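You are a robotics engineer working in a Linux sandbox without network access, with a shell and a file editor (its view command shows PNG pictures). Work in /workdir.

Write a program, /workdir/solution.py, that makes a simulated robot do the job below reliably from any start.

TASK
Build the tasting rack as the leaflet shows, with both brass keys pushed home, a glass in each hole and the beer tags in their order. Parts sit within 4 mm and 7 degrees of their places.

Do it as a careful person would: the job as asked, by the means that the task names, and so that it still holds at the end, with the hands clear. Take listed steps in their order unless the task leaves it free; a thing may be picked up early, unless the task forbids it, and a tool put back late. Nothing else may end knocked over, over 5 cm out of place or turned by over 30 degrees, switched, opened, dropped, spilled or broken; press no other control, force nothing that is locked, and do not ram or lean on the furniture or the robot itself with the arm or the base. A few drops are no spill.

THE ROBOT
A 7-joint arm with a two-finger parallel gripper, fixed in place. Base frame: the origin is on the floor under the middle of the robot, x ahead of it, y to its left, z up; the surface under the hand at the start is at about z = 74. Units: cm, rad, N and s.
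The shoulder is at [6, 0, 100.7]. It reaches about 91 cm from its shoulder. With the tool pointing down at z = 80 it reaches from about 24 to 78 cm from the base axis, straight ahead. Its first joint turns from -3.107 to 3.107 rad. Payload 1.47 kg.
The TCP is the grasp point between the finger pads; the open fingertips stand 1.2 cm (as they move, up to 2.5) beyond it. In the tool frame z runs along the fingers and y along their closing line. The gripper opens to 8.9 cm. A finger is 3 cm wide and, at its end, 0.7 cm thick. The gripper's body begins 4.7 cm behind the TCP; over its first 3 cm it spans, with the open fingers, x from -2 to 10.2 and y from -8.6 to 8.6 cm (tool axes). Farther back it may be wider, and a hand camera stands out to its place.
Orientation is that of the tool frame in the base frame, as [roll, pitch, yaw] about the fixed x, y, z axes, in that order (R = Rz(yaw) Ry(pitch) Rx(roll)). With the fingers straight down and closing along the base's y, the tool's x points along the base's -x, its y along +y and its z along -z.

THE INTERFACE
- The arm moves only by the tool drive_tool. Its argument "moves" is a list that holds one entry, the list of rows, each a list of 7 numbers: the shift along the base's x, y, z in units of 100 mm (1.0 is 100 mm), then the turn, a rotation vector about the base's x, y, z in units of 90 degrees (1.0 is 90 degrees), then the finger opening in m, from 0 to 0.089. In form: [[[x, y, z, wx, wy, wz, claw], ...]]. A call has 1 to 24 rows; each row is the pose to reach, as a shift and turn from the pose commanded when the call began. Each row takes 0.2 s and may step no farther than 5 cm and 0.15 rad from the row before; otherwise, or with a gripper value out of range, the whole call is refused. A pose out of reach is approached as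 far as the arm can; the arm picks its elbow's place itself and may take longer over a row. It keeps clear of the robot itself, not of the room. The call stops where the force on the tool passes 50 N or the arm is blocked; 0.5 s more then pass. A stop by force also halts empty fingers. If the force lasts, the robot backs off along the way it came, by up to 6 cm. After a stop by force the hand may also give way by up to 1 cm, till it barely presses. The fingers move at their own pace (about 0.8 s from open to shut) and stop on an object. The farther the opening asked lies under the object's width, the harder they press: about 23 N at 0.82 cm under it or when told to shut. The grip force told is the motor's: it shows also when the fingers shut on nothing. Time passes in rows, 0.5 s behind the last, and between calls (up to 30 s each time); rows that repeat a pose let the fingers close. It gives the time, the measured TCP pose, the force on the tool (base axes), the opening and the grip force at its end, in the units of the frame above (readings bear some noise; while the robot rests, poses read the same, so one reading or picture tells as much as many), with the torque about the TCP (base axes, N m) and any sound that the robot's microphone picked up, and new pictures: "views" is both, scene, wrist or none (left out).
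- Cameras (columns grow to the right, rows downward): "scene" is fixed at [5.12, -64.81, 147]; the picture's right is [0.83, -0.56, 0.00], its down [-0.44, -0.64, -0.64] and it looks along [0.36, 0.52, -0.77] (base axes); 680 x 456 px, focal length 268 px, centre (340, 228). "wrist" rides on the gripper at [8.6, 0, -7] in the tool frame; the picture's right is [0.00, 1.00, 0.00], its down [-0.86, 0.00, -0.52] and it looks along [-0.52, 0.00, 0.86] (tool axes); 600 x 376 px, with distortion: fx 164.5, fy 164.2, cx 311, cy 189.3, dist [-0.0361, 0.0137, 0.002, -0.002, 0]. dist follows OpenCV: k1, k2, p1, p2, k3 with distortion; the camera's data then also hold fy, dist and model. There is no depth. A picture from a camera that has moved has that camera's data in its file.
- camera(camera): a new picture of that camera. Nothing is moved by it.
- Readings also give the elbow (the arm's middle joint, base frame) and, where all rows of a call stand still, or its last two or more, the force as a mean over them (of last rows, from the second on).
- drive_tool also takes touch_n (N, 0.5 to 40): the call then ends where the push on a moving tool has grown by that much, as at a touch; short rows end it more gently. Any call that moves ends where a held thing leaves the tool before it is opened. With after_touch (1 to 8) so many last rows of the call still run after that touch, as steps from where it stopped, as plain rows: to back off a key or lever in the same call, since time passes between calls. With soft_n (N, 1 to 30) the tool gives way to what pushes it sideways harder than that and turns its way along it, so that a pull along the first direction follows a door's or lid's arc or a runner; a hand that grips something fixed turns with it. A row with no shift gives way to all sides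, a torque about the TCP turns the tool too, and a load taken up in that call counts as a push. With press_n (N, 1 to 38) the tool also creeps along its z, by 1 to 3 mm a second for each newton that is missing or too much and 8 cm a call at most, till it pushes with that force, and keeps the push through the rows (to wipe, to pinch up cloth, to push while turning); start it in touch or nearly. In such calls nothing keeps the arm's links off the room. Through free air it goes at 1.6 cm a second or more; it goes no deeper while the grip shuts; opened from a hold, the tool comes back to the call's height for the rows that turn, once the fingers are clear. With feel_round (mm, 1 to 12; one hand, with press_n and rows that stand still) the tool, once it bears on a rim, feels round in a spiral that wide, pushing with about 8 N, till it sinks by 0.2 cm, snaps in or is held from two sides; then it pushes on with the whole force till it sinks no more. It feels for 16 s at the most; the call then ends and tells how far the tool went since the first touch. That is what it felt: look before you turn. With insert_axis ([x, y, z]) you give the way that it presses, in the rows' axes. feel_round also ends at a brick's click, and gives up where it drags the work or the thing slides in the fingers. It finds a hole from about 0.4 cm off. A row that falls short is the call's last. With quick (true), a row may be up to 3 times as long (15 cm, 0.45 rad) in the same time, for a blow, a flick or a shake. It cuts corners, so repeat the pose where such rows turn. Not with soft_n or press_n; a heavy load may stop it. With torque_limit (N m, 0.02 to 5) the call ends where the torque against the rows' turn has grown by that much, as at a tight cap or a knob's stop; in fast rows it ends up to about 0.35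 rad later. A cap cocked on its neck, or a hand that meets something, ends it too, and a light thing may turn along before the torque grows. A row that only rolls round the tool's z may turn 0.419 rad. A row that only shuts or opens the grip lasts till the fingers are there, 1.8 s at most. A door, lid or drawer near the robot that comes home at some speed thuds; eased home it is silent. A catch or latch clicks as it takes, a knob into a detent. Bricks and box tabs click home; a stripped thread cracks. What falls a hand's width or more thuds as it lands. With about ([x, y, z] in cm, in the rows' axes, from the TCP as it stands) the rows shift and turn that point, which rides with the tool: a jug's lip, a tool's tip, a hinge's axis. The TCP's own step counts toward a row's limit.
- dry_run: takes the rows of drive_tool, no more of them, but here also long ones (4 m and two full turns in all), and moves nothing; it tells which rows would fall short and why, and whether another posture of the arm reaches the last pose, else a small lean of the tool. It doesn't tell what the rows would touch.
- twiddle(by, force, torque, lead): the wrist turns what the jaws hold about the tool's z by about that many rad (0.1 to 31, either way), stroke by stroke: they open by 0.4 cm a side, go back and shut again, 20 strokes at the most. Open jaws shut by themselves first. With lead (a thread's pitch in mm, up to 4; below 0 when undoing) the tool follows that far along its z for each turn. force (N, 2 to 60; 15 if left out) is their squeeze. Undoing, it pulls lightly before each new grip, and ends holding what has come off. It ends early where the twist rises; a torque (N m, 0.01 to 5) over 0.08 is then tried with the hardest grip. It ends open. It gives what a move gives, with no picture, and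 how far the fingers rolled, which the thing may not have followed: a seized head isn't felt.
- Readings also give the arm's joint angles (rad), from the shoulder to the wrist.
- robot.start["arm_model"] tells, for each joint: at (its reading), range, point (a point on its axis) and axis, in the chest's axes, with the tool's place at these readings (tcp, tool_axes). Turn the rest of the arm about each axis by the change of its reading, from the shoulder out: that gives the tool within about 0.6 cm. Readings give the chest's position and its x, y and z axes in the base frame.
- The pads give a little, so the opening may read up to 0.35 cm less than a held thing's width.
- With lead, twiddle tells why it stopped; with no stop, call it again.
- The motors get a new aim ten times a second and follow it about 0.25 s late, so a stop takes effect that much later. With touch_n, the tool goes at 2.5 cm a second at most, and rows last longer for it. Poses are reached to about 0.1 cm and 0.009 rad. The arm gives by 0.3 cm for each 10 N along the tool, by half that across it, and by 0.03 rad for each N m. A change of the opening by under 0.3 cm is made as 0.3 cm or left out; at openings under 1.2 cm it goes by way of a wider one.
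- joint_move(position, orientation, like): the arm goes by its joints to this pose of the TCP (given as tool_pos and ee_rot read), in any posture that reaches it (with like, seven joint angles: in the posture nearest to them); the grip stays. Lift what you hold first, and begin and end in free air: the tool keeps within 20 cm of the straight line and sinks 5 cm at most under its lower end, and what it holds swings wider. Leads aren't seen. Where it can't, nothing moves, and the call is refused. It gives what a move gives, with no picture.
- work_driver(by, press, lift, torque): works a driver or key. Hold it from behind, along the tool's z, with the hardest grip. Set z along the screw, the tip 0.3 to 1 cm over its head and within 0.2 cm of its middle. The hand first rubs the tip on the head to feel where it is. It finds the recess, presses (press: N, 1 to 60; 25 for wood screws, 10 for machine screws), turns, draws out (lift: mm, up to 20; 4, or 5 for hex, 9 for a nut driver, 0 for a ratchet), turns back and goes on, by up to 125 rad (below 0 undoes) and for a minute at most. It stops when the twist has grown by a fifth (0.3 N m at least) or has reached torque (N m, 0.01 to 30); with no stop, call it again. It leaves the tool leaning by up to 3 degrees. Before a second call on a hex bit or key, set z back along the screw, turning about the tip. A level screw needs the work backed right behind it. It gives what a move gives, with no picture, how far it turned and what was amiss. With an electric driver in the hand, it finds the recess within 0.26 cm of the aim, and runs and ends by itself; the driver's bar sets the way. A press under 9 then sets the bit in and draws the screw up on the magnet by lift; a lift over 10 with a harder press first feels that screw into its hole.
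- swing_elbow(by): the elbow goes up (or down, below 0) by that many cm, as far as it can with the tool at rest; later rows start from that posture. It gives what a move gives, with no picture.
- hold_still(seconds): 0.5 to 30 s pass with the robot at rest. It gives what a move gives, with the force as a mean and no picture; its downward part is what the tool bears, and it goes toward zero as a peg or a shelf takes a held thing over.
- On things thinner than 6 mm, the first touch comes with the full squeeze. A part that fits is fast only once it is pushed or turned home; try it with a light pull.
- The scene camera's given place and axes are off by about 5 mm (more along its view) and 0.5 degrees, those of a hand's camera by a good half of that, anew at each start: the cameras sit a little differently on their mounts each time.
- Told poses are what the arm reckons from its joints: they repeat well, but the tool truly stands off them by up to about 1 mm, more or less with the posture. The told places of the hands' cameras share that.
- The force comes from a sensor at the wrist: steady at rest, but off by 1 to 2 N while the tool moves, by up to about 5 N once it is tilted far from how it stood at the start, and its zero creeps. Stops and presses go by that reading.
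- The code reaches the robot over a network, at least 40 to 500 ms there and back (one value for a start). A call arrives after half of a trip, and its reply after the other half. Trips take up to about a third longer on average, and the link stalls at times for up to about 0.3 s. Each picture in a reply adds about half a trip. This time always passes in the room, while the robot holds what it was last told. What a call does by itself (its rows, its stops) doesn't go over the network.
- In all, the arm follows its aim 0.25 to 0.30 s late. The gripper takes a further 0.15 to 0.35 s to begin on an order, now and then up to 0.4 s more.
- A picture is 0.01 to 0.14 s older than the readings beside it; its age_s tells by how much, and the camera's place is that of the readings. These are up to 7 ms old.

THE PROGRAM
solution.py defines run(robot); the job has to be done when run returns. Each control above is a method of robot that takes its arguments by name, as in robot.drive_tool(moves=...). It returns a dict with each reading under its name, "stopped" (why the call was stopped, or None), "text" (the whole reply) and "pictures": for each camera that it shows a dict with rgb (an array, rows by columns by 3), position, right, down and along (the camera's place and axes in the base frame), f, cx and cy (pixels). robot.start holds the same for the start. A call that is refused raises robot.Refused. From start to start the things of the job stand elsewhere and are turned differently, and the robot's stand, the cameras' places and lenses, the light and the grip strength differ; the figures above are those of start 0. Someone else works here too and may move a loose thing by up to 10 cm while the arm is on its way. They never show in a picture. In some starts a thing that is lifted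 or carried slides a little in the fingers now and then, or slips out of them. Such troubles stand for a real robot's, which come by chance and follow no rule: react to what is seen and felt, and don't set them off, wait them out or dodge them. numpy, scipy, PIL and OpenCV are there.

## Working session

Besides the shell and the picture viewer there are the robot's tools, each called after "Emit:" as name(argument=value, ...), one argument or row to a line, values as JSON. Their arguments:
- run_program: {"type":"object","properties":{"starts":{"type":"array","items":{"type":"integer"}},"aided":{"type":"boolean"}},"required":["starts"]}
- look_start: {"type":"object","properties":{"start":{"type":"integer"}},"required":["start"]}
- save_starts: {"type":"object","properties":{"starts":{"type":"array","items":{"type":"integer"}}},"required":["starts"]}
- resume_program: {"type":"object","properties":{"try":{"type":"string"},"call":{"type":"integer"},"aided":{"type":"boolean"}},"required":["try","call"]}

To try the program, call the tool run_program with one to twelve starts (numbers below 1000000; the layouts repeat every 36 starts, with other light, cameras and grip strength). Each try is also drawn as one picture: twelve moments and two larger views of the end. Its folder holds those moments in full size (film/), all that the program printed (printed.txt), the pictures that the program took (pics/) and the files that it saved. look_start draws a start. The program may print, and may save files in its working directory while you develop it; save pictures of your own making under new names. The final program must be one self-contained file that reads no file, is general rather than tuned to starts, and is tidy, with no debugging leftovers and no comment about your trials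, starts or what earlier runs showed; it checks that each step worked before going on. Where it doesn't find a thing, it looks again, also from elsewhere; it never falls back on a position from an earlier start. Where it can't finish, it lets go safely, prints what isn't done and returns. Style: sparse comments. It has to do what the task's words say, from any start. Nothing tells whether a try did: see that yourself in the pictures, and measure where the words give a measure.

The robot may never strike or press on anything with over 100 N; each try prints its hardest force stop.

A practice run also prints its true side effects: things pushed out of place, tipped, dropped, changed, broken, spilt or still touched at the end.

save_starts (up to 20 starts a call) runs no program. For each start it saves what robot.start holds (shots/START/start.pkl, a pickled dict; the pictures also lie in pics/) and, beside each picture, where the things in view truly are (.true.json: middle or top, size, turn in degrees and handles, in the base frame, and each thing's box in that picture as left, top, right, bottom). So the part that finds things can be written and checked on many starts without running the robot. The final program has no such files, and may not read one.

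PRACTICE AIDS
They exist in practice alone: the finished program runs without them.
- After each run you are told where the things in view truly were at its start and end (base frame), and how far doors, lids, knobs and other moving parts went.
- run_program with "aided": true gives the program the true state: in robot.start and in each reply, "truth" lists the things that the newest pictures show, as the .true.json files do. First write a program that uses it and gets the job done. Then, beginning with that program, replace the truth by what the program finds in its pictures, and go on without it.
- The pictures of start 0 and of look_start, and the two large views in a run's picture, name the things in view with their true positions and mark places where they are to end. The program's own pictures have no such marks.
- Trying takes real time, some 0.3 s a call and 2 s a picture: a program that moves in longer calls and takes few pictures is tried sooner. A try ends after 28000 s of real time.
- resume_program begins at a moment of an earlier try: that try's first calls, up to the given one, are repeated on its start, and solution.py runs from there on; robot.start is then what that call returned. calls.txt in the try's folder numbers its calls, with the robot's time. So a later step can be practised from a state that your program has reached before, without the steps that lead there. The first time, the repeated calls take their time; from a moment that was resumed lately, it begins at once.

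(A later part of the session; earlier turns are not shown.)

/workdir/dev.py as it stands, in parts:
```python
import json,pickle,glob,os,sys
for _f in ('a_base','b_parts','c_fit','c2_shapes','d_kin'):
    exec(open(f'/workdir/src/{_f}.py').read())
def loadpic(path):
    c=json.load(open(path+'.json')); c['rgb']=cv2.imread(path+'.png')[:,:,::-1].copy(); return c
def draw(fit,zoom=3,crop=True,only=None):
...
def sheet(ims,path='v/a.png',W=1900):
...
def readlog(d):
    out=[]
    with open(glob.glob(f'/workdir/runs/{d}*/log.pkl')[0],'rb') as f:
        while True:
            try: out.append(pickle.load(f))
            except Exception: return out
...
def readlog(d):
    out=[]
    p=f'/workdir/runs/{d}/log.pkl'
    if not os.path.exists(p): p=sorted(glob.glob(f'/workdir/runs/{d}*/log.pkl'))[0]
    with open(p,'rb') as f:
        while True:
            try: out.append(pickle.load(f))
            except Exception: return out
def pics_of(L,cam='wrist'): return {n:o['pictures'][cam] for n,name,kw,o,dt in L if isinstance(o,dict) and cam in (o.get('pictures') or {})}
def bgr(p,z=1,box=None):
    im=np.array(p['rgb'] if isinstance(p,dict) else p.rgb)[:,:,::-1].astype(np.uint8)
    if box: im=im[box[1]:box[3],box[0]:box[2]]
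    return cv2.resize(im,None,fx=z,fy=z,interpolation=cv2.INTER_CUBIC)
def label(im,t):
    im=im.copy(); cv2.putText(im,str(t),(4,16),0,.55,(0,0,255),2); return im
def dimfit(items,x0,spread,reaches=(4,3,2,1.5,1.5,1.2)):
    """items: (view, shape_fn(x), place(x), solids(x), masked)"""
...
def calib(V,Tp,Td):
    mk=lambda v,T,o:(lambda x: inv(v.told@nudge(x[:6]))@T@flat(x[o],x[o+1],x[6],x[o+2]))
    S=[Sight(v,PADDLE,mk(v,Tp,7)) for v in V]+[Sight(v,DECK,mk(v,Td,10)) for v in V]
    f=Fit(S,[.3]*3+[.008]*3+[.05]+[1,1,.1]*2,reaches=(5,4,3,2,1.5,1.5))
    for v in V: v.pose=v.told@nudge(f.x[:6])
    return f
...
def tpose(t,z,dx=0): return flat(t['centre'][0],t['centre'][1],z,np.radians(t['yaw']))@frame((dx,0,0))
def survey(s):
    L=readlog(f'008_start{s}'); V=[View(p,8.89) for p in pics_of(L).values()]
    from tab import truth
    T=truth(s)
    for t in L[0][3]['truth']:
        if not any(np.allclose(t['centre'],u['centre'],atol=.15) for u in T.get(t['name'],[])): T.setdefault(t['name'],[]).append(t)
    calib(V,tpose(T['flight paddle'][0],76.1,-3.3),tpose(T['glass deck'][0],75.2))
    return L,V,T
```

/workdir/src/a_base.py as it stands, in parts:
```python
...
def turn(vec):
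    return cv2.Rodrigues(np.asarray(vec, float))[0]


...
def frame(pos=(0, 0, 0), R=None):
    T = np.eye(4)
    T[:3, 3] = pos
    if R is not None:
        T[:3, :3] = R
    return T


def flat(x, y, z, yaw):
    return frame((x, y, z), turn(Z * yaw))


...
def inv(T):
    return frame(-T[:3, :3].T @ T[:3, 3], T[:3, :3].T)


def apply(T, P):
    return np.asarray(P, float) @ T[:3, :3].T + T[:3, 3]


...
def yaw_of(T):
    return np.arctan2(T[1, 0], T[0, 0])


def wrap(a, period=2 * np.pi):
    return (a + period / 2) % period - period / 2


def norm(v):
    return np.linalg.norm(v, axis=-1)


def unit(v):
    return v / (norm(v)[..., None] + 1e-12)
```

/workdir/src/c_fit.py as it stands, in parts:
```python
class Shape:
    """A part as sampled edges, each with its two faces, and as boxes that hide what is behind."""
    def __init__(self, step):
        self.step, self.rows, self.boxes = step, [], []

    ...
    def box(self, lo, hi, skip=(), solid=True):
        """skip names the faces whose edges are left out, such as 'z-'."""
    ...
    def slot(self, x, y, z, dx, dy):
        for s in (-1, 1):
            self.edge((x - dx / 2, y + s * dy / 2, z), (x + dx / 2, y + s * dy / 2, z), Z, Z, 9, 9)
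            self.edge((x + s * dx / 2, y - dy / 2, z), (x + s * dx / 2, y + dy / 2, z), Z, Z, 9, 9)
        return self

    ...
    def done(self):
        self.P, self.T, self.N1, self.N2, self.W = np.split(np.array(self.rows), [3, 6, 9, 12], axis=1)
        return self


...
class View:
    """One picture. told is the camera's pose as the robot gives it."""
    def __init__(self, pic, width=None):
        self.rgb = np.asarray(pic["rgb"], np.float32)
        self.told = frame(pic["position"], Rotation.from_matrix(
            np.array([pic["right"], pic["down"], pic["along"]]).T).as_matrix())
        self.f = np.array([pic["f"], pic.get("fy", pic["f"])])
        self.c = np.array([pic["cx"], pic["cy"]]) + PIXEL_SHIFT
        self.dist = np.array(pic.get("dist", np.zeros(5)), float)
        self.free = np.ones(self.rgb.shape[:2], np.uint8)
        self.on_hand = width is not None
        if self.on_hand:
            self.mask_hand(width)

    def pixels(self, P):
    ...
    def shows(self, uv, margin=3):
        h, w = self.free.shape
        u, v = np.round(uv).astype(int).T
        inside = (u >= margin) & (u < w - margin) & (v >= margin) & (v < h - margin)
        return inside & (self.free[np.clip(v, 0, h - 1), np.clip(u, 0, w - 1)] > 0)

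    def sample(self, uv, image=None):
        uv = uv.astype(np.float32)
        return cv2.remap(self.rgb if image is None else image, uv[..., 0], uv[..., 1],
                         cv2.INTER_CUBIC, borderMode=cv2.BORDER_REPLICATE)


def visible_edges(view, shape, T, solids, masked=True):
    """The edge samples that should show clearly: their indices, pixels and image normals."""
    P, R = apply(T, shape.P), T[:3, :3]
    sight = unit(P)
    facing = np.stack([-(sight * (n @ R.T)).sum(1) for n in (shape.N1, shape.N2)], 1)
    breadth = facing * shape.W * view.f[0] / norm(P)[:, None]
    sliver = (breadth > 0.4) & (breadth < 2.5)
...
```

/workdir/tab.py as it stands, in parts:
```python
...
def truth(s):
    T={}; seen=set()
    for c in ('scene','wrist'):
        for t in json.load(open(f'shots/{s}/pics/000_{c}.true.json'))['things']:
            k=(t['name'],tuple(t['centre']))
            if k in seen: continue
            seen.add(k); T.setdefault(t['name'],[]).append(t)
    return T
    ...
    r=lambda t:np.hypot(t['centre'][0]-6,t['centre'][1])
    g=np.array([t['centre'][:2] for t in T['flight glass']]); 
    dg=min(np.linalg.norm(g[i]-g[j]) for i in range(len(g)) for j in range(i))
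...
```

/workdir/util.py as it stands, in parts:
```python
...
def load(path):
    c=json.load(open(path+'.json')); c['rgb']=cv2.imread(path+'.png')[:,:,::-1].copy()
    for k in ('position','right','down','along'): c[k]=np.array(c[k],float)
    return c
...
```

View /workdir/v/a.png

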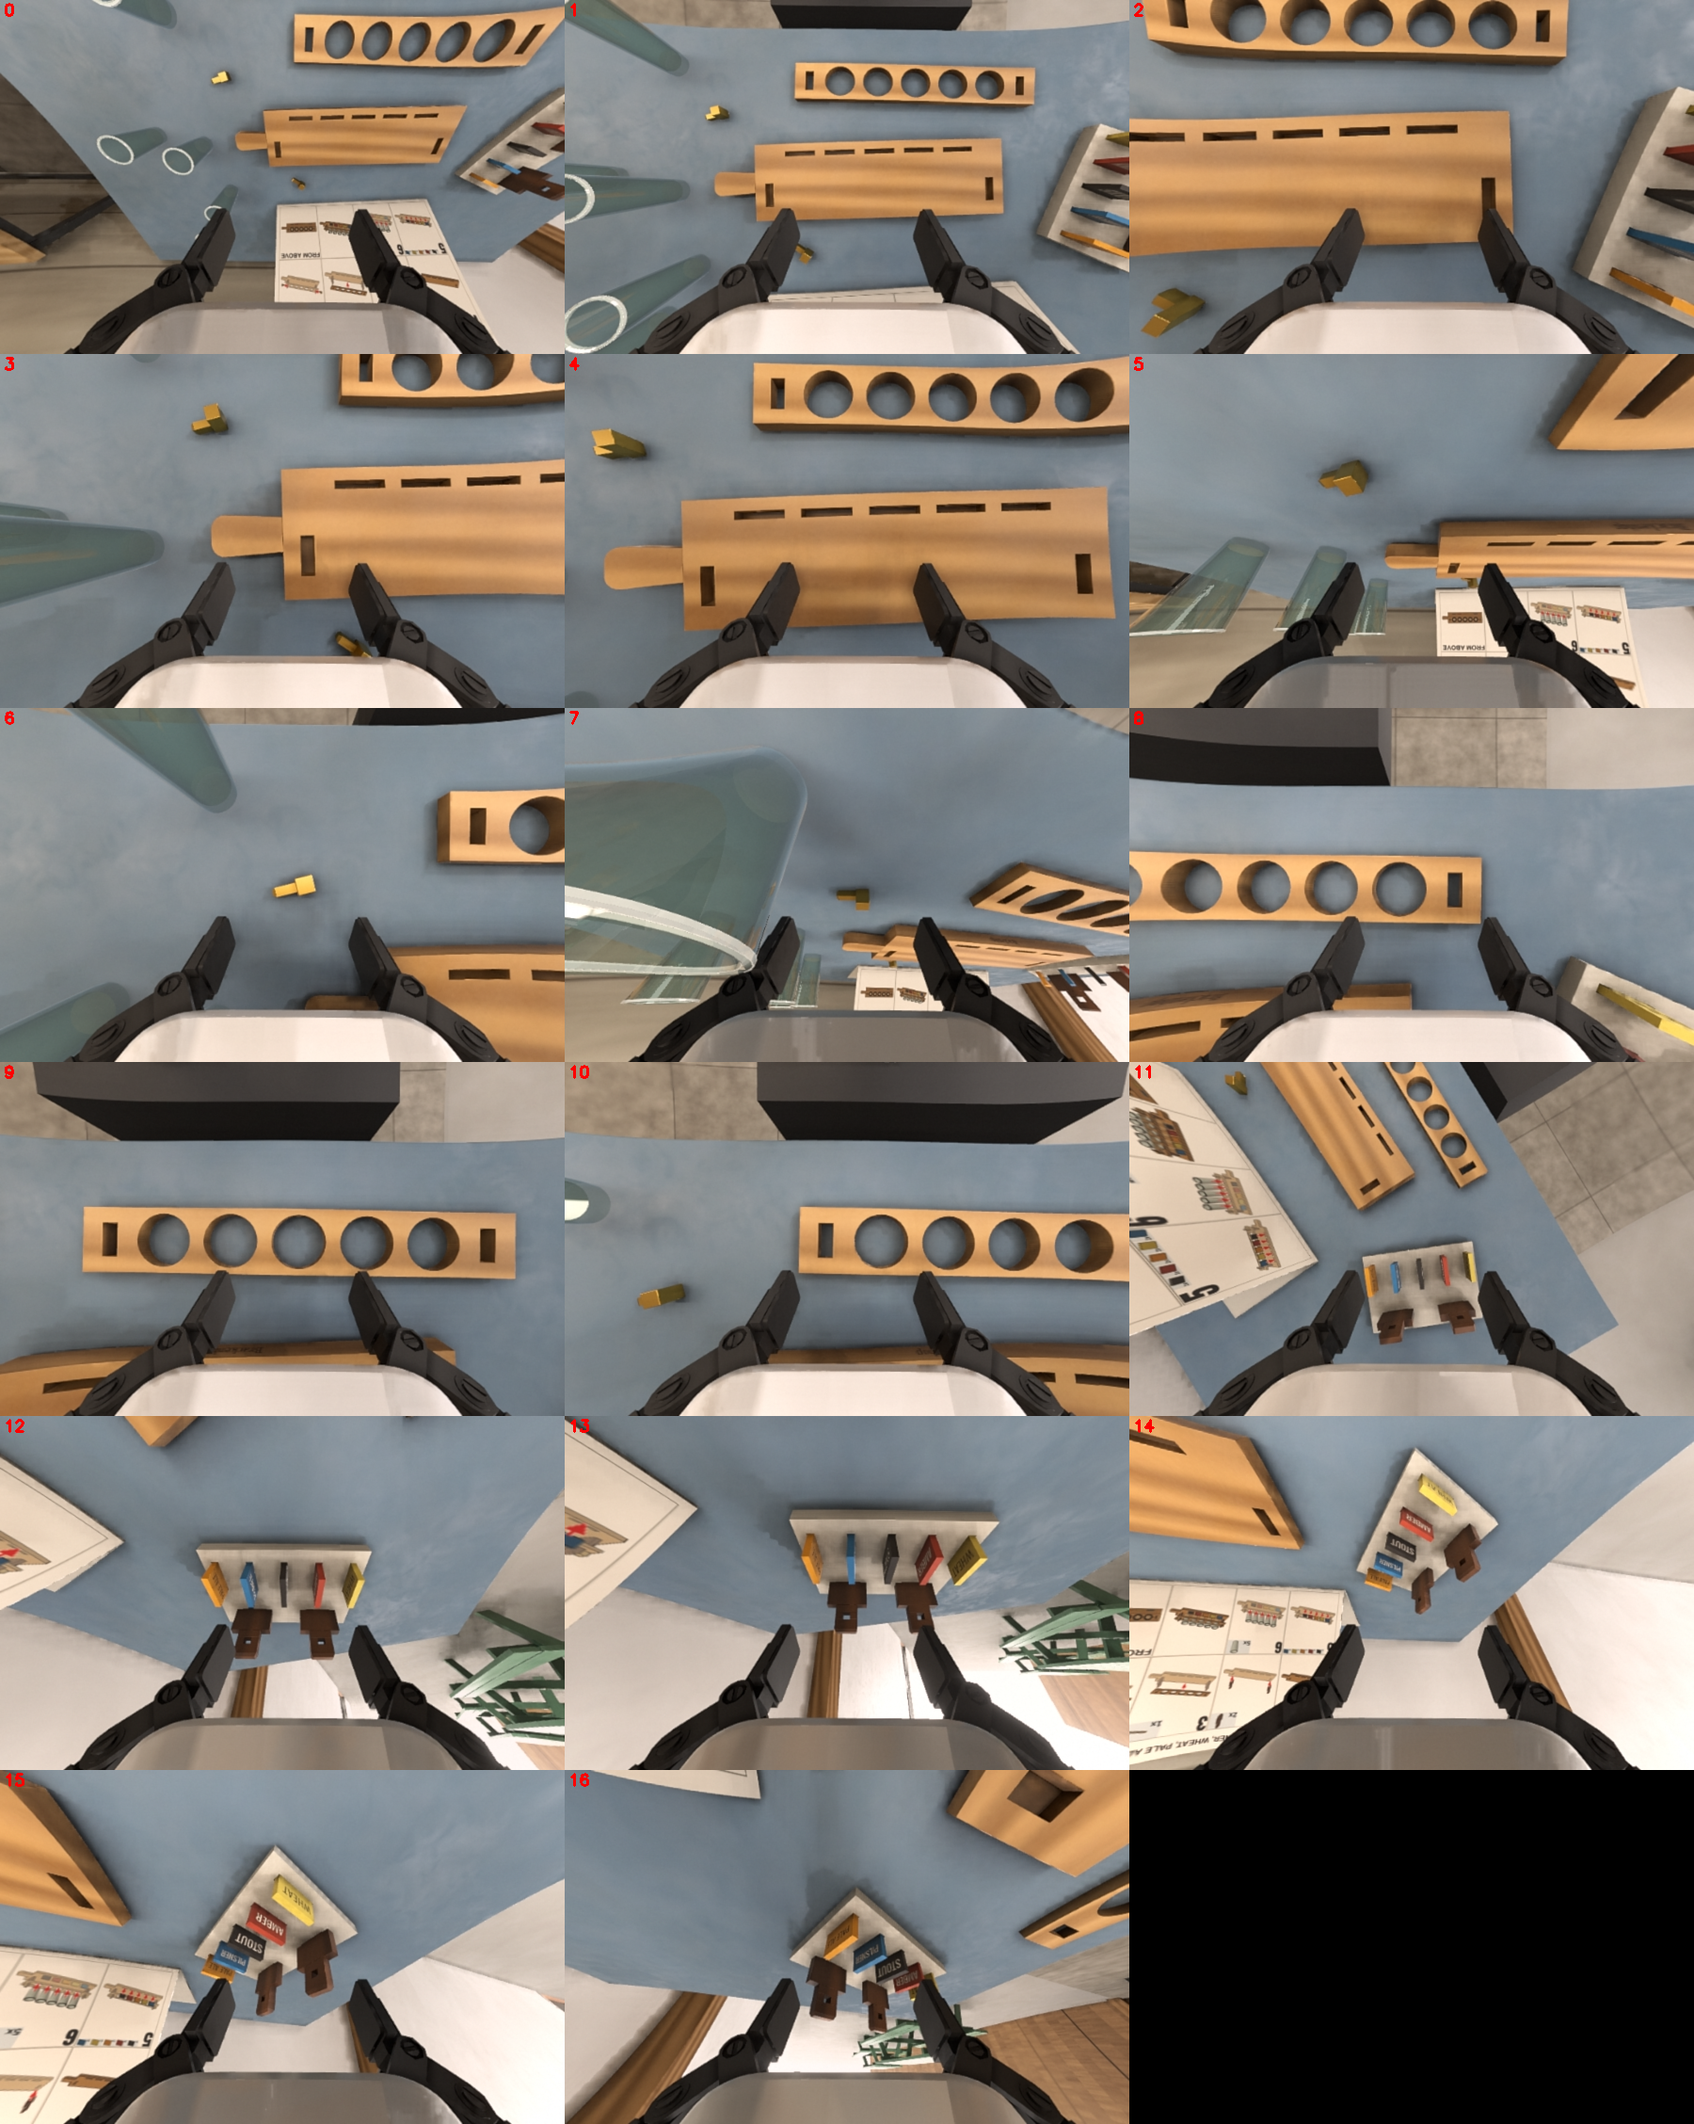

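```bash
cd /workdir && cat > t7.py <<'EOF'
exec(open('dev.py').read())
import pickle
D={}
for s in (0,1,2,5,6,9,14,15,16,17,18,29):
    L,V,T=survey(s); D[s]=(V,T)
pickle.dump({s:([(v.rgb.astype(np.uint8),v.told,v.pose) for v in V],T) for s,(V,T) in D.items()},open('survey.pkl','wb'))
def feat(c):
    l=np.log(c+8); return np.stack([l[...,0]-l[...,2],l[...,1]-(l[...,0]+l[...,2])/2,l.mean(-1)],-1)
def at(v,P):
    Q=apply(inv(v.pose),P); uv=v.pixels(Q); ok=v.shows(uv)&(unit(Q)[:,2]>.45)
    return feat(np.clip(v.sample(uv[ok][None])[0],0,255)) if ok.any() else np.zeros((0,3))
np.set_printoptions(precision=2,formatter={'float':lambda x:'%5.2f'%x})
for s,(V,T) in D.items():
    Tp=tpose(T['flight paddle'][0],76.1,-3.3)
    g=lambda xs,ys,z:np.array([(x,y,z) for x in xs for y in ys])
    tab=[np.median(at(v,apply(Tp,g(np.arange(-30,30),(-8,-7.5,8,9),-2.1))),0) for v in V[1:]]
    t0=np.nanmedian(tab,0); out=[t0,np.nanstd(tab,0)]
    m=lambda P:np.median(np.vstack([at(v,P) for v in V[1:5]]),0)-t0
    out.append(m(apply(Tp,g(range(-15,15),(-2,0,2,4),0))))
    lg=T['rack leg']; c=np.mean([t['centre'] for t in lg],0); B=flat(c[0],c[1],75.6,np.radians(lg[0]['yaw']))
    out.append(m(apply(B,g((2,3),range(-9,9),0))))
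    out.append(m(apply(B,g((0,),(-6,-5,-4,4,5,6),7.5))))
    out.append(m(np.array([apply(tpose(k,75.9),[[1.05,0,0]])[0] for k in T['brass key']])))
    print('%2d'%s,*out)
    print('      ',*[m(np.array([T[n+' tag'][0]['centre']])+[0,0,2.05]) for n in ('pilsner','wheat','pale ale','amber','stout')])
sheet([label(bgr(D[s][0][1]),s) for s in D])
EOF
python3 t7.py 2>&1 | grep -v Warn
```

```text
 0 [-0.11  0.01  4.86] [ 0.01  0.00  0.04] [ 0.86  0.05  0.09] [ 0.34  0.00  0.17] [ 0.52 -0.06 -0.12] [ 1.27  0.24 -0.36]
       [-0.42  0.05  0.03] [ 0.79  0.21  0.42] [ 1.15  0.19  0.18] [ 0.99 -0.25 -0.03] [ 0.33 -0.02 -0.58]
 1 [-0.27  0.00  4.83] [ 0.01  0.00  0.07] [ 0.91  0.06  0.13] [ 0.37  0.00  0.25] [ 0.62 -0.08 -0.27] [ 0.75  0.18  0.48]
       [-0.48  0.06 -0.01] [ 0.85  0.20  0.44] [ 1.22  0.17  0.20] [ 1.06 -0.27 -0.12] [ 0.31 -0.03 -0.69]
 2 [-0.20  0.04  4.90] [ 0.10  0.01  0.06] [ 0.86  0.06  0.08] [ 0.32  0.00  0.21] [ 0.65 -0.07 -0.34] [ 1.07  0.18 -0.09]
       [-0.49  0.05 -0.07] [ 0.78  0.19  0.37] [ 1.21  0.16  0.12] [ 0.89 -0.24 -0.14] [ 0.31 -0.02 -0.58]
 5 [-0.16  0.02  4.63] [ 0.01  0.00  0.06] [ 0.93  0.06  0.09] [ 0.36  0.01  0.17] [ 0.70 -0.06 -0.23] [ 1.26  0.25 -0.13]
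       [-0.49  0.08  0.06] [ 0.94  0.23  0.44] [ 1.29  0.20  0.23] [ 1.09 -0.26 -0.18] [ 0.35 -0.01 -0.55]
 6 [-0.22  0.03  4.70] [ 0.01  0.00  0.05] [ 0.94  0.07  0.11] [ 0.35  0.00  0.30] [ 0.82 -0.05 -0.47] [ 1.17  0.23  0.07]
       [-0.57  0.10 -0.12] [ 0.99  0.24  0.30] [ 1.39  0.23  0.10] [ 1.20 -0.27 -0.26] [ 0.37  0.01 -0.81]
 9 [-0.25  0.01  4.92] [ 0.01  0.00  0.03] [ 0.91  0.06  0.06] [ 0.34 -0.00  0.22] [ 0.76 -0.05 -0.36] [ 1.23  0.24 -0.22]
       [-0.50  0.09 -0.06] [ 0.88  0.21  0.40] [ 1.30  0.21  0.08] [ 1.15 -0.25 -0.26] [ 0.37 -0.02 -0.70]
14 [-0.27 -0.02  4.79] [ 0.01  0.00  0.06] [ 0.80  0.04  0.21] [ 0.33  0.00  0.27] [ 0.75 -0.06 -0.43] [ 0.80  0.22  0.59]
       [-0.52  0.07 -0.06] [ 0.92  0.23  0.27] [ 1.38  0.22  0.07] [ 1.04 -0.26 -0.30] [ 0.33 -0.02 -0.66]
15 [-0.34  0.03  4.84] [ 0.01  0.00  0.07] [ 0.95  0.07  0.09] [ 0.35 -0.00  0.35] [ 0.75 -0.06 -0.39] [ 1.20  0.23 -0.24]
       [-0.51  0.09 -0.07] [ 0.94  0.22  0.38] [ 1.37  0.22  0.15] [ 1.17 -0.27 -0.20] [ 0.32 -0.00 -0.78]
16 [-0.30  0.01  4.91] [ 0.01  0.00  0.04] [ 0.88  0.05  0.08] [ 0.34  0.00  0.15] [ 0.60 -0.05 -0.17] [ 1.08  0.20  0.15]
       [-0.34  0.05 -0.02] [ 0.85  0.19  0.37] [ 1.21  0.16  0.15] [ 1.00 -0.23 -0.11] [ 0.34 -0.00 -0.56]
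17 [-0.25  0.01  4.92] [ 0.01  0.00  0.05] [ 0.87  0.05  0.14] [ 0.35  0.00  0.20] [ 0.66 -0.06 -0.36] [ 1.08  0.21  0.28]
       [-0.44  0.05 -0.17] [ 0.86  0.19  0.35] [ 1.32  0.20  0.10] [ 1.02 -0.24 -0.25] [ 0.32 -0.01 -0.66]
18 [-0.25  0.01  4.91] [ 0.02  0.00  0.07] [ 0.91  0.06  0.09] [ 0.33 -0.00  0.26] [ 0.78 -0.07 -0.44] [ 1.24  0.26 -0.25]
       [-0.55  0.10 -0.10] [ 0.95  0.23  0.28] [ 1.36  0.23  0.11] [ 1.17 -0.28 -0.30] [ 0.35 -0.03 -0.78]
29 [-0.27 -0.00  4.82] [ 0.01  0.00  0.04] [ 0.85  0.04  0.07] [ 0.35  0.00  0.18] [ 0.70 -0.07 -0.44] [ 0.97  0.18 -0.12]
       [-0.36  0.03 -0.18] [ 0.86  0.19  0.27] [ 1.16  0.13  0.03] [ 1.03 -0.24 -0.28] [ 0.34 -0.01 -0.65]
```

View /workdir/v/a.png

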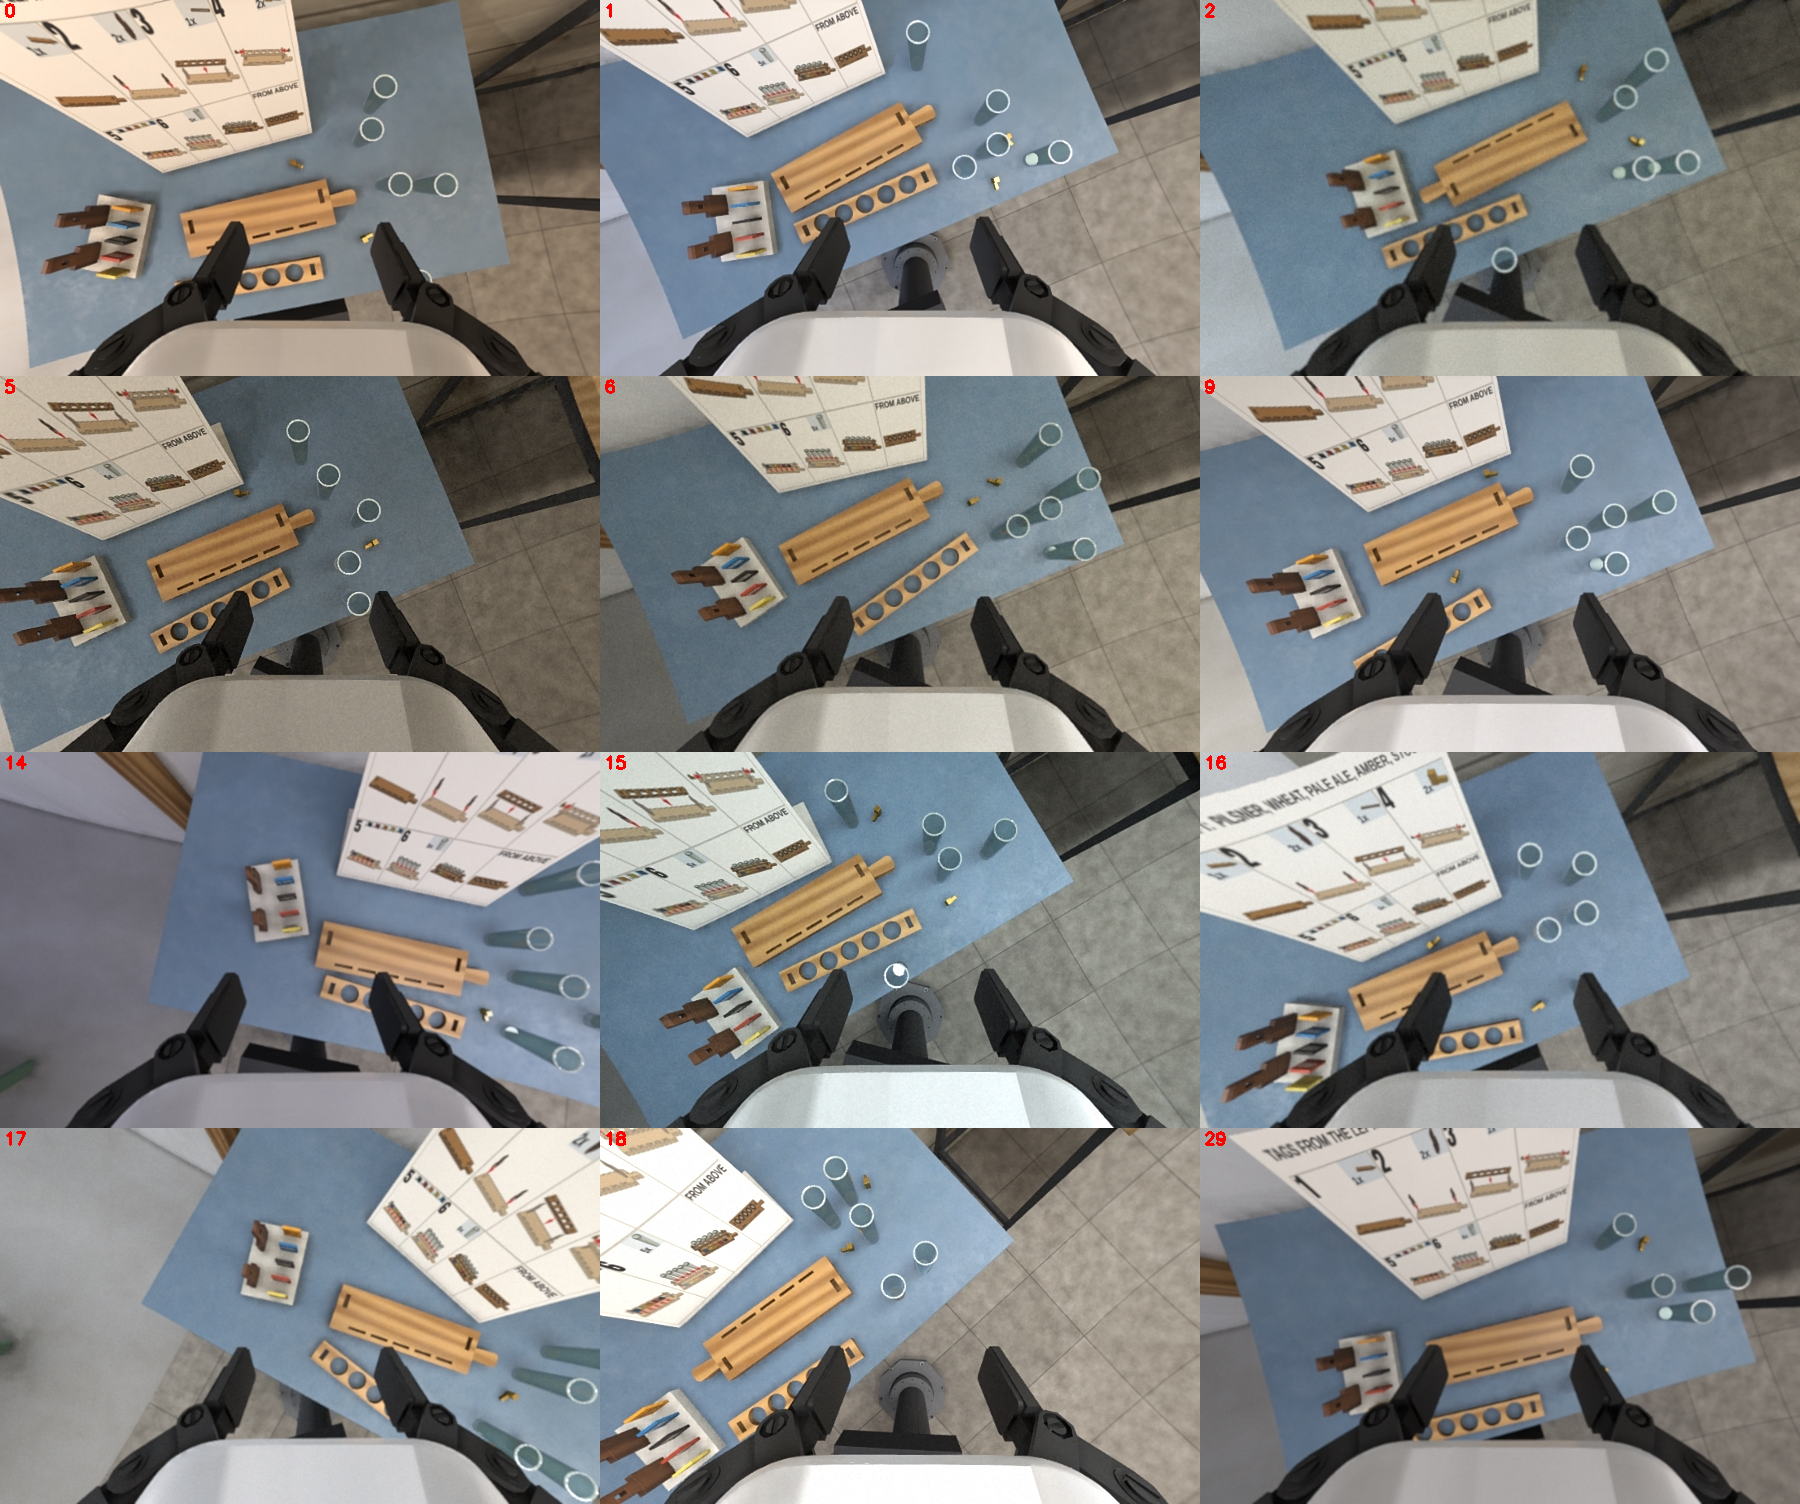

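```bash
cd /workdir && cat > src/c2_shapes.py <<'EOF'


def paddle_shape():
    s = Shape(0.6).box((-19.6, -6, -2.1), (19.6, 6, 0), skip=["z-"])
    s.boxes.append(np.array([(19.6, -1.9, -2.1), (26.2, 1.9, 0)]))
    s.step = 0.25
    for x in (-LEG_X, LEG_X):
        s.slot(x, ROW_Y, 0, 1.3, 3.7)
    for x in PLACES_X:
        s.slot(x, TAG_Y, 0, 4.7, 0.8)
    return s.done()


def deck_shape():
    s = Shape(0.6).box((-19.8, -3, -1.2), (19.8, 3, 0), skip=["z-"])
    s.step = 0.25
    for x in (-LEG_X, LEG_X):
        s.slot(x, 0, 0, 1.34, 3.1)
    s.step = 0.5
    for x in PLACES_X:
        s.ring(x, 0, 0, 2.44)
    return s.done()


def leg_shape():
    s = Shape(0.2).box((-0.6, -2.8, 0), (0.6, 2.8, 3.8))
    s.box((-0.6, -1.5, 3.8), (0.6, 1.5, 7.1), skip=["z-", "z+"])
    s.boxes += [np.array([(-0.45, -1.35, 7.1), (0.45, 1.35, 7.55)]), np.array([(-0.6, -1.8, -1.05), (0.6, 1.8, 0)])]
    return s.done()


def key_shape():
    s = Shape(0.12).box((0.35, -0.7, 0), (1.75, 0.7, 1.9))
    s.box((-1.45, -0.4, 0), (0.35, 0.4, 0.8), skip=["x-", "x+"])
    s.boxes[-1][0, 0] = -1.75
    return s.done()


def glass_shape():
    s = Shape(0.4).ring(0, 0, GLASS_HEIGHT, 2.5)
    s.boxes, s.round = [np.array([(-2.6, -2.6, 0), (2.6, 2.6, GLASS_HEIGHT)])], True
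    return s.done()


def leaflet_shape():
    s = Shape(1.0).box((-21.5, 0, 0), (21.5, 29, 0.01), skip=["z-"])
    s.boxes = [np.array([(-21.5, 0, -0.6), (21.5, 29.5, 0)])]
    return s.done()


LEG_X, ROW_Y, TAG_Y, PLACES_X = 17.4, 2.0, -4.4, 6.2 * np.arange(-2, 3)
GLASS_HEIGHT, LEAFLET_LEAN = 9.5, turn(X * 1.17)
PADDLE, DECK, LEG, KEY, GLASS, LEAFLET = paddle_shape(), deck_shape(), leg_shape(), key_shape(), glass_shape(), leaflet_shape()
BLOCK = Shape(0.6).box((-7, -10, -1.6), (7, 10, 0), skip=["z-"]).done()
TAG = Shape(0.15).box((-2.3, -0.35, 0), (2.3, 0.35, 4.2)).done()
EOF
sed -i 's/self.step, self.rows, self.boxes = step, \[\], \[\]/self.step, self.rows, self.boxes, self.round = step, [], [], False/' src/c_fit.py
cat > src/f_find.py <<'EOF'


TABLE = 74.0


def ramp(v, zero, one):
    return np.clip((v - zero) / (one - zero), 0, 1)


def tints(rgb):
    """Warmth, greenness and brightness, on log scales."""
    r, g, b = np.moveaxis(np.log(np.maximum(rgb, 0) + 8), -1, 0)
    return np.stack([r - b, g - (r + b) / 2, (r + g + b) / 3], -1)


def table_tint(views):
    """The table is the bluest broad surface in front of the robot."""
    spots = np.array([(x, y, TABLE) for x in range(25, 80, 2) for y in range(-50, 60, 2)], float)
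    found = np.vstack([t[seen] for t, seen in (v.at(spots, tints(v.rgb)) for v in views)])
    return np.median(found[np.abs(found[:, 0] - np.percentile(found[:, 0], 12)) < 0.1], 0)


def is_table(t):
    return ramp(np.abs(t[..., 0]), 0.25, 0.12)


def is_wood(t):
    return ramp(t[..., 0], 0.5, 0.7) * ramp(t[..., 2], -0.6, -0.3)


def is_white(t):
    return ramp(np.abs(t[..., 0] - 0.36), 0.24, 0.14) * ramp(t[..., 2], -0.15, 0.1)


def is_brass(t):
    return ramp(t[..., 0], 0.25, 0.65) * ramp(t[..., 1], 0.0, 0.08)


class Plan:
    """A level grid over the table, onto which the views are laid."""

    def __init__(self, z, cell, lo=(-5, -80), hi=(110, 100)):
        x, y = np.meshgrid(np.arange(lo[0], hi[0], cell), np.arange(lo[1], hi[1], cell))
        self.cell, self.points = cell, np.stack([x, y, np.full_like(x, z)], -1)

    def lay(self, view, image):
        return view.at(self.points, image)

    def mean(self, views, feature):
        layers = [self.lay(v, feature(v.tint)) for v in views]
        return sum(m * seen for m, seen in layers) / np.maximum(sum(seen * 1.0 for _, seen in layers), 1)

    def peaks(self, score, apart, floor, count):
        """Grid indices of the best separate maxima."""
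        score, found = score.copy(), []
        while len(found) < count and score.max() > floor:
            at = np.unravel_index(score.argmax(), score.shape)
            found.append(at)
            score[norm(self.points - self.points[at]) < apart] = -np.inf
        return found

    def match(self, layer, pattern, yaws, count=3):
        """Poses at which the pattern, a weight for each (x, y), agrees best with the layer."""
        span = np.arange(-int(30 / self.cell), int(30 / self.cell) + 1) * self.cell
        x, y = np.meshgrid(span, span)
        best, best_yaw = np.full(layer.shape, -1.0), np.zeros(layer.shape)
        for yaw in yaws:
            kernel = pattern(x * np.cos(yaw) + y * np.sin(yaw), y * np.cos(yaw) - x * np.sin(yaw))
            score = cv2.filter2D(layer.astype(np.float32), -1, (kernel / np.abs(kernel).sum()).astype(np.float32),
                                 borderType=cv2.BORDER_CONSTANT)
            best_yaw[score > best], best = yaw, np.maximum(score, best)
        return [(best[at], flat(*self.points[at], best_yaw[at])) for at in self.peaks(best, 6, 0.3, count)]


def within(x, y, x0, x1, y0, y1):
    return ((x > x0) & (x < x1) & (y > y0) & (y < y1)) * 1.0


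def paddle_pattern(x, y):
    inside = np.maximum(within(x, y, -19.6, 19.6, -6, 6), 2 * within(x, y, 19.6, 26, -1.7, 1.7))
    return inside - 1.5 * (inside == 0) * within(x, y, -25, 28, -8, 8)


def deck_pattern(x, y):
    inside = within(x, y, -19.8, 19.8, -3, 3)
    holes = (np.hypot(wrap(x, 6.2), y) < 2.44) & (np.abs(x) < 15)
    return inside * ~holes * 2 - 0.7 * holes - (inside == 0) * within(x, y, -22.5, 22.5, -5, 5)


def block_pattern(x, y):
    inside = within(x, y, -7, 7, -10, 10)
    return inside * (1 - 0.7 * within(x, y, -5.5, 5.5, -8.5, 8.5)) - (inside == 0) * within(x, y, -9.5, 9.5, -12.5, 12.5)


def leaflet_pattern(x, y):
    return within(x, y, -21, 21, 0, 4) - within(x, y, -23, 23, -3, 0) - 3 * within(np.abs(x), y, 22.5, 25.5, -2, 1.5)


def degrees(first, last, step=3):
    return np.radians(np.arange(first, last, step))


def spot_paddle(views):
    plan = Plan(TABLE + 2.1, 0.5)
    return plan.match(plan.mean(views, lambda t: is_wood(t) - is_table(t)), paddle_pattern, degrees(0, 360))


def spot_deck(views):
    plan = Plan(TABLE + 1.2, 0.5)
    return plan.match(plan.mean(views, lambda t: is_wood(t) - is_table(t)), deck_pattern, degrees(0, 180))


def spot_block(views):
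    plan = Plan(TABLE + 1.6, 0.5)
    return plan.match(plan.mean(views, lambda t: is_white(t) - is_table(t)), block_pattern, degrees(0, 180))


def spot_leaflet(views):
    plan = Plan(TABLE + 0.3, 0.5)
    return plan.match(plan.mean(views, lambda t: is_white(t) - is_table(t)), leaflet_pattern, degrees(-180, 0, 2))


def spot_glasses(views, plan, count):
    """Glasses show as thin bright rings at the height of their rims."""
    span = np.arange(-int(3 / plan.cell), int(3 / plan.cell) + 1) * plan.cell
    x, y = np.meshgrid(span, span)
    ring = np.exp(-0.5 * ((np.hypot(x, y) - 2.48) / 0.15) ** 2).astype(np.float32)
    total = weight = 0
    for view in views:
        layer, seen = plan.lay(view, np.log(view.rgb.min(2) + 8))
        disc = cv2.getStructuringElement(cv2.MORPH_ELLIPSE, (int(1.3 / plan.cell) | 1,) * 2)
        ridge = ramp(cv2.morphologyEx(layer, cv2.MORPH_TOPHAT, disc), 0.04, 0.25) * seen
        cover = cv2.filter2D(seen.astype(np.float32), -1, ring / ring.sum())
        inner = cv2.filter2D(ridge, -1, (np.hypot(x, y) < 1.8) / (np.hypot(x, y) < 1.8).sum())
        total += (cv2.filter2D(ridge, -1, ring / ring.sum()) - 0.7 * inner) * (cover > 0.6)
        weight += cover * (cover > 0.6)
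    score = total / np.maximum(weight, 1.3 if len(views) > 1 else 0.8)
    return [(score[at], frame(plan.points[at] - Z * GLASS_HEIGHT)) for at in plan.peaks(score, 4.5, 0.2, count)]
EOF
python3 - <<'EOF'
import re
s=open('/workdir/src/c_fit.py').read()
s=s.replace('''    def sample(self, uv, image=None):
        uv = uv.astype(np.float32)
        return cv2.remap(self.rgb if image is None else image, uv[..., 0], uv[..., 1],
                         cv2.INTER_CUBIC, borderMode=cv2.BORDER_REPLICATE)
''','''    def sample(self, uv, image=None):
        uv = uv.astype(np.float32)
        return cv2.remap(self.rgb if image is None else image.astype(np.float32), uv[..., 0], uv[..., 1],
                         cv2.INTER_CUBIC if image is None else cv2.INTER_LINEAR, borderMode=cv2.BORDER_REPLICATE)

    def at(self, points, image):
        """The image's values at points of the room, and which of the points are in view."""
        P = apply(inv(self.pose), points.reshape(-1, 3))
        uv, shape = self.pixels(P), points.shape[:-1]
        seen = self.shows(uv) & (P[:, 2] > 0.42 * norm(P))
        return self.sample(uv.reshape(-1, shape[-1], 2), image).reshape(shape + image.shape[2:]), seen.reshape(shape)
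''')
s=s.replace('''        self.f = np.array([pic["f"]''','''        self.pose = self.told
        self.f = np.array([pic["f"]''')
open('/workdir/src/c_fit.py','w').write(s)
EOF
sed -i "s/'c2_shapes','d_kin'/'c2_shapes','d_kin','f_find'/" dev.py
cat >> dev.py <<'EOF'
def cached():
    D=pickle.load(open('/workdir/survey.pkl','rb')); out={}
    base=pics_of(readlog('008_start0'))[2]
    for s,(V,T) in D.items():
        W=[]
        for rgb,told,pose in V:
            v=View(dict(base,rgb=rgb),8.89); v.told,v.pose=told,pose; W.append(v)
        t0=table_tint(W[1:3])
        for v in W: v.tint=tints(v.rgb)-t0
        out[s]=(W,T)
    return out
EOF
cat > t8.py <<'EOF'
exec(open('dev.py').read())
import time
np.set_printoptions(precision=2)
for s,(V,T) in cached().items():
    for v in V: v.pose=v.told
    W=V[1:2]; t=time.time()
    def rep(c,t,dx=0,per=2*np.pi):
        G=tpose(t,0,dx); return '%.2f/%.2f d%.1f a%.0f'%(c[0][0],c[1][0] if len(c)>1 else 0,norm((c[0][1]-G)[:2,3]),np.degrees(wrap(yaw_of(c[0][1])-yaw_of(G),per))) if c else 'none'
    print(s,'pad1',rep(spot_paddle(W),T['flight paddle'][0],-3.3),end=' | ')
    W=V[1:6]
    lg=T['rack leg']; b=dict(centre=np.mean([t['centre'] for t in lg],0),yaw=lg[0]['yaw'])
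    print('pad',rep(spot_paddle(W),T['flight paddle'][0],-3.3),'deck',rep(spot_deck(W),T['glass deck'][0],0,np.pi),'blk',rep(spot_block(W),b,4,np.pi),end=' ')
    c=spot_leaflet(W); print('leaf',[('%.2f'%a,p[:2,3],round(np.degrees(yaw_of(p)))) for a,p in c[:2]])
    g=spot_glasses(W,Plan(83.5,.2),7); G=np.array([t['centre'][:2] for t in T['flight glass']])
    print('     glass',['%.2f d%.1f'%(a,norm(G-p[:2,3]).min()) for a,p in g],'%.1fs'%(time.time()-t))
EOF
python3 t8.py
```

```text
0 pad1 0.72/0.57 d0.8 a-2 | pad 0.87/0.67 d0.2 a1 deck 0.71/0.40 d0.2 a1 blk 0.61/0.44 d0.5 a-1 leaf [('0.92', array([64.5,  8. ]), -86), ('0.81', array([64.5, 14. ]), -90)]
     glass ['0.92 d0.1', '0.91 d0.4', '0.88 d0.3', '0.87 d0.2', '0.21 d4.8', '0.21 d39.4', '0.20 d34.4'] 8.0s
1 pad1 0.85/0.67 d0.8 a1 | pad 0.83/0.65 d0.8 a1 deck 0.73/0.44 d0.1 a2 blk 0.65/0.39 d0.7 a0 leaf [('0.93', array([79.5, -3. ]), -88), ('0.80', array([79.5,  3. ]), -90)]
     glass ['0.88 d0.1', '0.84 d0.4', '0.84 d0.3', '0.83 d0.4', '0.78 d0.4', '0.35 d30.1', '0.28 d27.8'] 7.0s
2 pad1 0.85/0.63 d0.6 a1 | pad 0.84/0.59 d0.9 a-2 deck 0.76/0.43 d0.5 a0 blk 0.69/0.42 d0.7 a0 leaf [('0.95', array([67., 39.]), -46), ('0.79', array([71. , 34.5]), -46)]
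     glass ['0.96 d0.8', '0.95 d0.4', '0.94 d0.8', '0.93 d0.6', '0.90 d0.4', '0.24 d4.9', '0.22 d21.9'] 7.2s
5 pad1 0.88/0.68 d0.4 a-1 | pad 0.85/0.64 d0.4 a-1 deck 0.73/0.44 d0.4 a1 blk 0.60/0.42 d1.0 a-1 leaf [('0.93', array([47. , 58.5]), -44), ('0.76', array([42. , 63.5]), -48)]
     glass ['0.61 d0.4', '0.58 d0.3', '0.57 d0.2', '0.57 d0.6', '0.56 d0.4', '0.31 d28.4', '0.30 d33.2'] 7.2s
6 pad1 0.89/0.68 d0.5 a-0 | pad 0.84/0.65 d0.5 a-0 deck 0.70/0.40 d0.5 a-2 blk 0.61/0.40 d0.8 a-1 leaf [('0.95', array([65., 42.]), -54), ('0.79', array([61.5, 47. ]), -56)]
     glass ['0.82 d0.5', '0.71 d0.4', '0.71 d0.4', '0.69 d0.5', '0.67 d0.3', '0.25 d4.4', '0.21 d61.5'] 8.1s
9 pad1 0.88/0.67 d0.6 a1 | pad 0.84/0.64 d0.6 a1 deck 0.76/0.44 d0.4 a1 blk 0.60/0.42 d0.2 a1 leaf [('0.91', array([62., 45.]), -44), ('0.76', array([66. , 40.5]), -42)]
     glass ['0.83 d0.6', '0.78 d0.5', '0.74 d0.8', '0.74 d0.8', '0.67 d0.9', '0.27 d36.9', '0.26 d4.2'] 7.4s
14 pad1 0.79/0.59 d0.7 a-1 | pad 0.84/0.64 d0.3 a-1 deck 0.70/0.42 d0.2 a2 blk 0.69/0.42 d0.4 a0 leaf [('0.95', array([ 70.5, -14. ]), -90), ('0.80', array([ 70.5, -20. ]), -86)]
     glass ['0.96 d0.8', '0.81 d0.6', '0.79 d0.6', '0.79 d0.6', '0.63 d0.5', '0.26 d20.7', '0.23 d95.9'] 6.9s
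15 pad1 0.83/0.65 d0.1 a1 | pad 0.82/0.63 d0.1 a1 deck 0.76/0.44 d0.1 a-1 blk 0.67/0.39 d0.7 a0 leaf [('0.87', array([52.5, 54.5]), -48), ('0.74', array([48.5, 59. ]), -50)]
     glass ['0.86 d0.1', '0.83 d0.3', '0.83 d0.3', '0.79 d0.3', '0.76 d0.3', '0.25 d37.9', '0.24 d25.2'] 7.3s
16 pad1 0.64/0.52 d0.7 a0 | pad 0.88/0.67 d0.0 a0 deck 0.75/0.43 d0.1 a0 blk 0.66/0.44 d0.2 a-1 leaf [('0.92', array([59.5,  1.5]), -90), ('0.80', array([59.5,  7.5]), -90)]
     glass ['0.97 d0.2', '0.96 d0.2', '0.95 d0.1', '0.95 d0.1', '0.33 d4.6', '0.25 d36.8', '0.22 d31.8'] 7.5s
17 pad1 0.86/0.65 d0.3 a-1 | pad 0.84/0.64 d0.3 a-1 deck 0.50/0.36 d0.3 a0 blk 0.74/0.46 d0.6 a-2 leaf [('0.93', array([ 54. , -45.5]), -148), ('0.81', array([85. , 12.5]), -44)]
     glass ['0.88 d0.6', '0.87 d0.1', '0.75 d0.1', '0.71 d0.4', '0.71 d0.4', '0.23 d4.6', '0.21 d62.7'] 6.7s
18 pad1 0.85/0.65 d0.7 a1 | pad 0.84/0.64 d0.7 a1 deck 0.79/0.45 d0.3 a-1 blk 0.62/0.41 d0.5 a0 leaf [('0.93', array([62. , 50.5]), -44), ('0.79', array([57.5, 54.5]), -44)]
     glass ['0.74 d0.8', '0.70 d0.8', '0.69 d0.5', '0.65 d0.5', '0.62 d0.6', '0.31 d44.8', '0.29 d40.3'] 5.9s
29 pad1 0.70/0.63 d0.3 a-1 | pad 0.88/0.68 d0.5 a-1 deck 0.49/0.39 d0.5 a-1 blk 0.62/0.46 d0.4 a-3 leaf [('0.94', array([ 63.5, -12. ]), -84), ('0.78', array([ 64., -18.]), -82)]
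     glass ['0.87 d0.2', '0.85 d0.1', '0.83 d0.2', '0.77 d0.3'] 5.4s
```

```bash
cd /workdir && cat > t9.py <<'EOF'
exec(open('dev.py').read())
np.set_printoptions(precision=2)
def leaf(x): return Shape(1.0).box((-x[0],0,0),(x[0],x[1],0.01),skip=['z-']).done()
D=cached()
for s in (0,16,29,15):
    V,T=D[s]; P=spot_leaflet(V[1:6])[0][1]
    items=[(v,leaf,lambda x,v=v:inv(v.pose)@P@flat(*x[3:7])@frame(R=turn(X*x[2])),lambda x:[],True) for v in V[1:]]
    f=dimfit(items,[21.5,29,1.17,0,0,0,0],[1,2,.1,1,1,.5,.05],(10,8,6,4,3,2,1.5)); print(f.x,f.error,f.share)
    if s==16: ims=draw(f,1,False)[:3]
fs=sorted(glob.glob('runs/005_start0/pics/*wrist.png'))
V=[View(loadpic(f[:-4]),8.89) for f in fs][:11]
from tab import truth
T=truth(0); calib(V,tpose(T['flight paddle'][0],76.1,-3.3),tpose(T['glass deck'][0],75.2))
def key(x):
    s=Shape(.12).box((1.75-x[0],-x[1]/2,0),(1.75,x[1]/2,x[2]),skip=['z-']); s.box((-1.75+x[5],-x[3]/2,0),(1.75-x[0],x[3]/2,x[4]),skip=['x+','z-']); return s.done()
K=flat(35.6,-21.8,74,np.radians(105))
f=dimfit([(v,key,lambda x,v=v:inv(v.pose)@K@flat(*x[6:10]),lambda x:[],True) for v in V[3:8]+V[10:]],[1.4,1.4,1.9,.8,.8,0,0,0,0,0],[.2]*6+[.3,.3,.05,.05]); print(f.x,f.error,f.share)
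sheet(ims+draw(f,7))
EOF
python3 t9.py
```

```text
[21.04 28.13  1.05  0.28  0.09  0.25 -0.01] [0.02 0.04 0.   0.02 0.02 0.04 0.  ] 0.9429175475687104
[21.06 27.    1.04  0.63  0.19  0.24 -0.  ] [0.02 0.03 0.   0.02 0.03 0.04 0.  ] 0.9633620689655172
[21.03 28.1   1.04 -0.23 -0.    0.25  0.01] [0.02 0.03 0.   0.02 0.03 0.03 0.  ] 0.9707112970711297
[21.02 29.    1.05  0.36 -0.43  0.29 -0.03] [0.02 2.   0.01 0.03 0.05 0.06 0.  ] 0.9776119402985075
[ 1.37  1.36  1.84  0.82  0.76  0.12 -0.04  0.09 -0.01 -0.  ] [0.02 0.02 0.05 0.02 0.05 0.03 0.01 0.01 0.05 0.01] 0.8621262458471761
```

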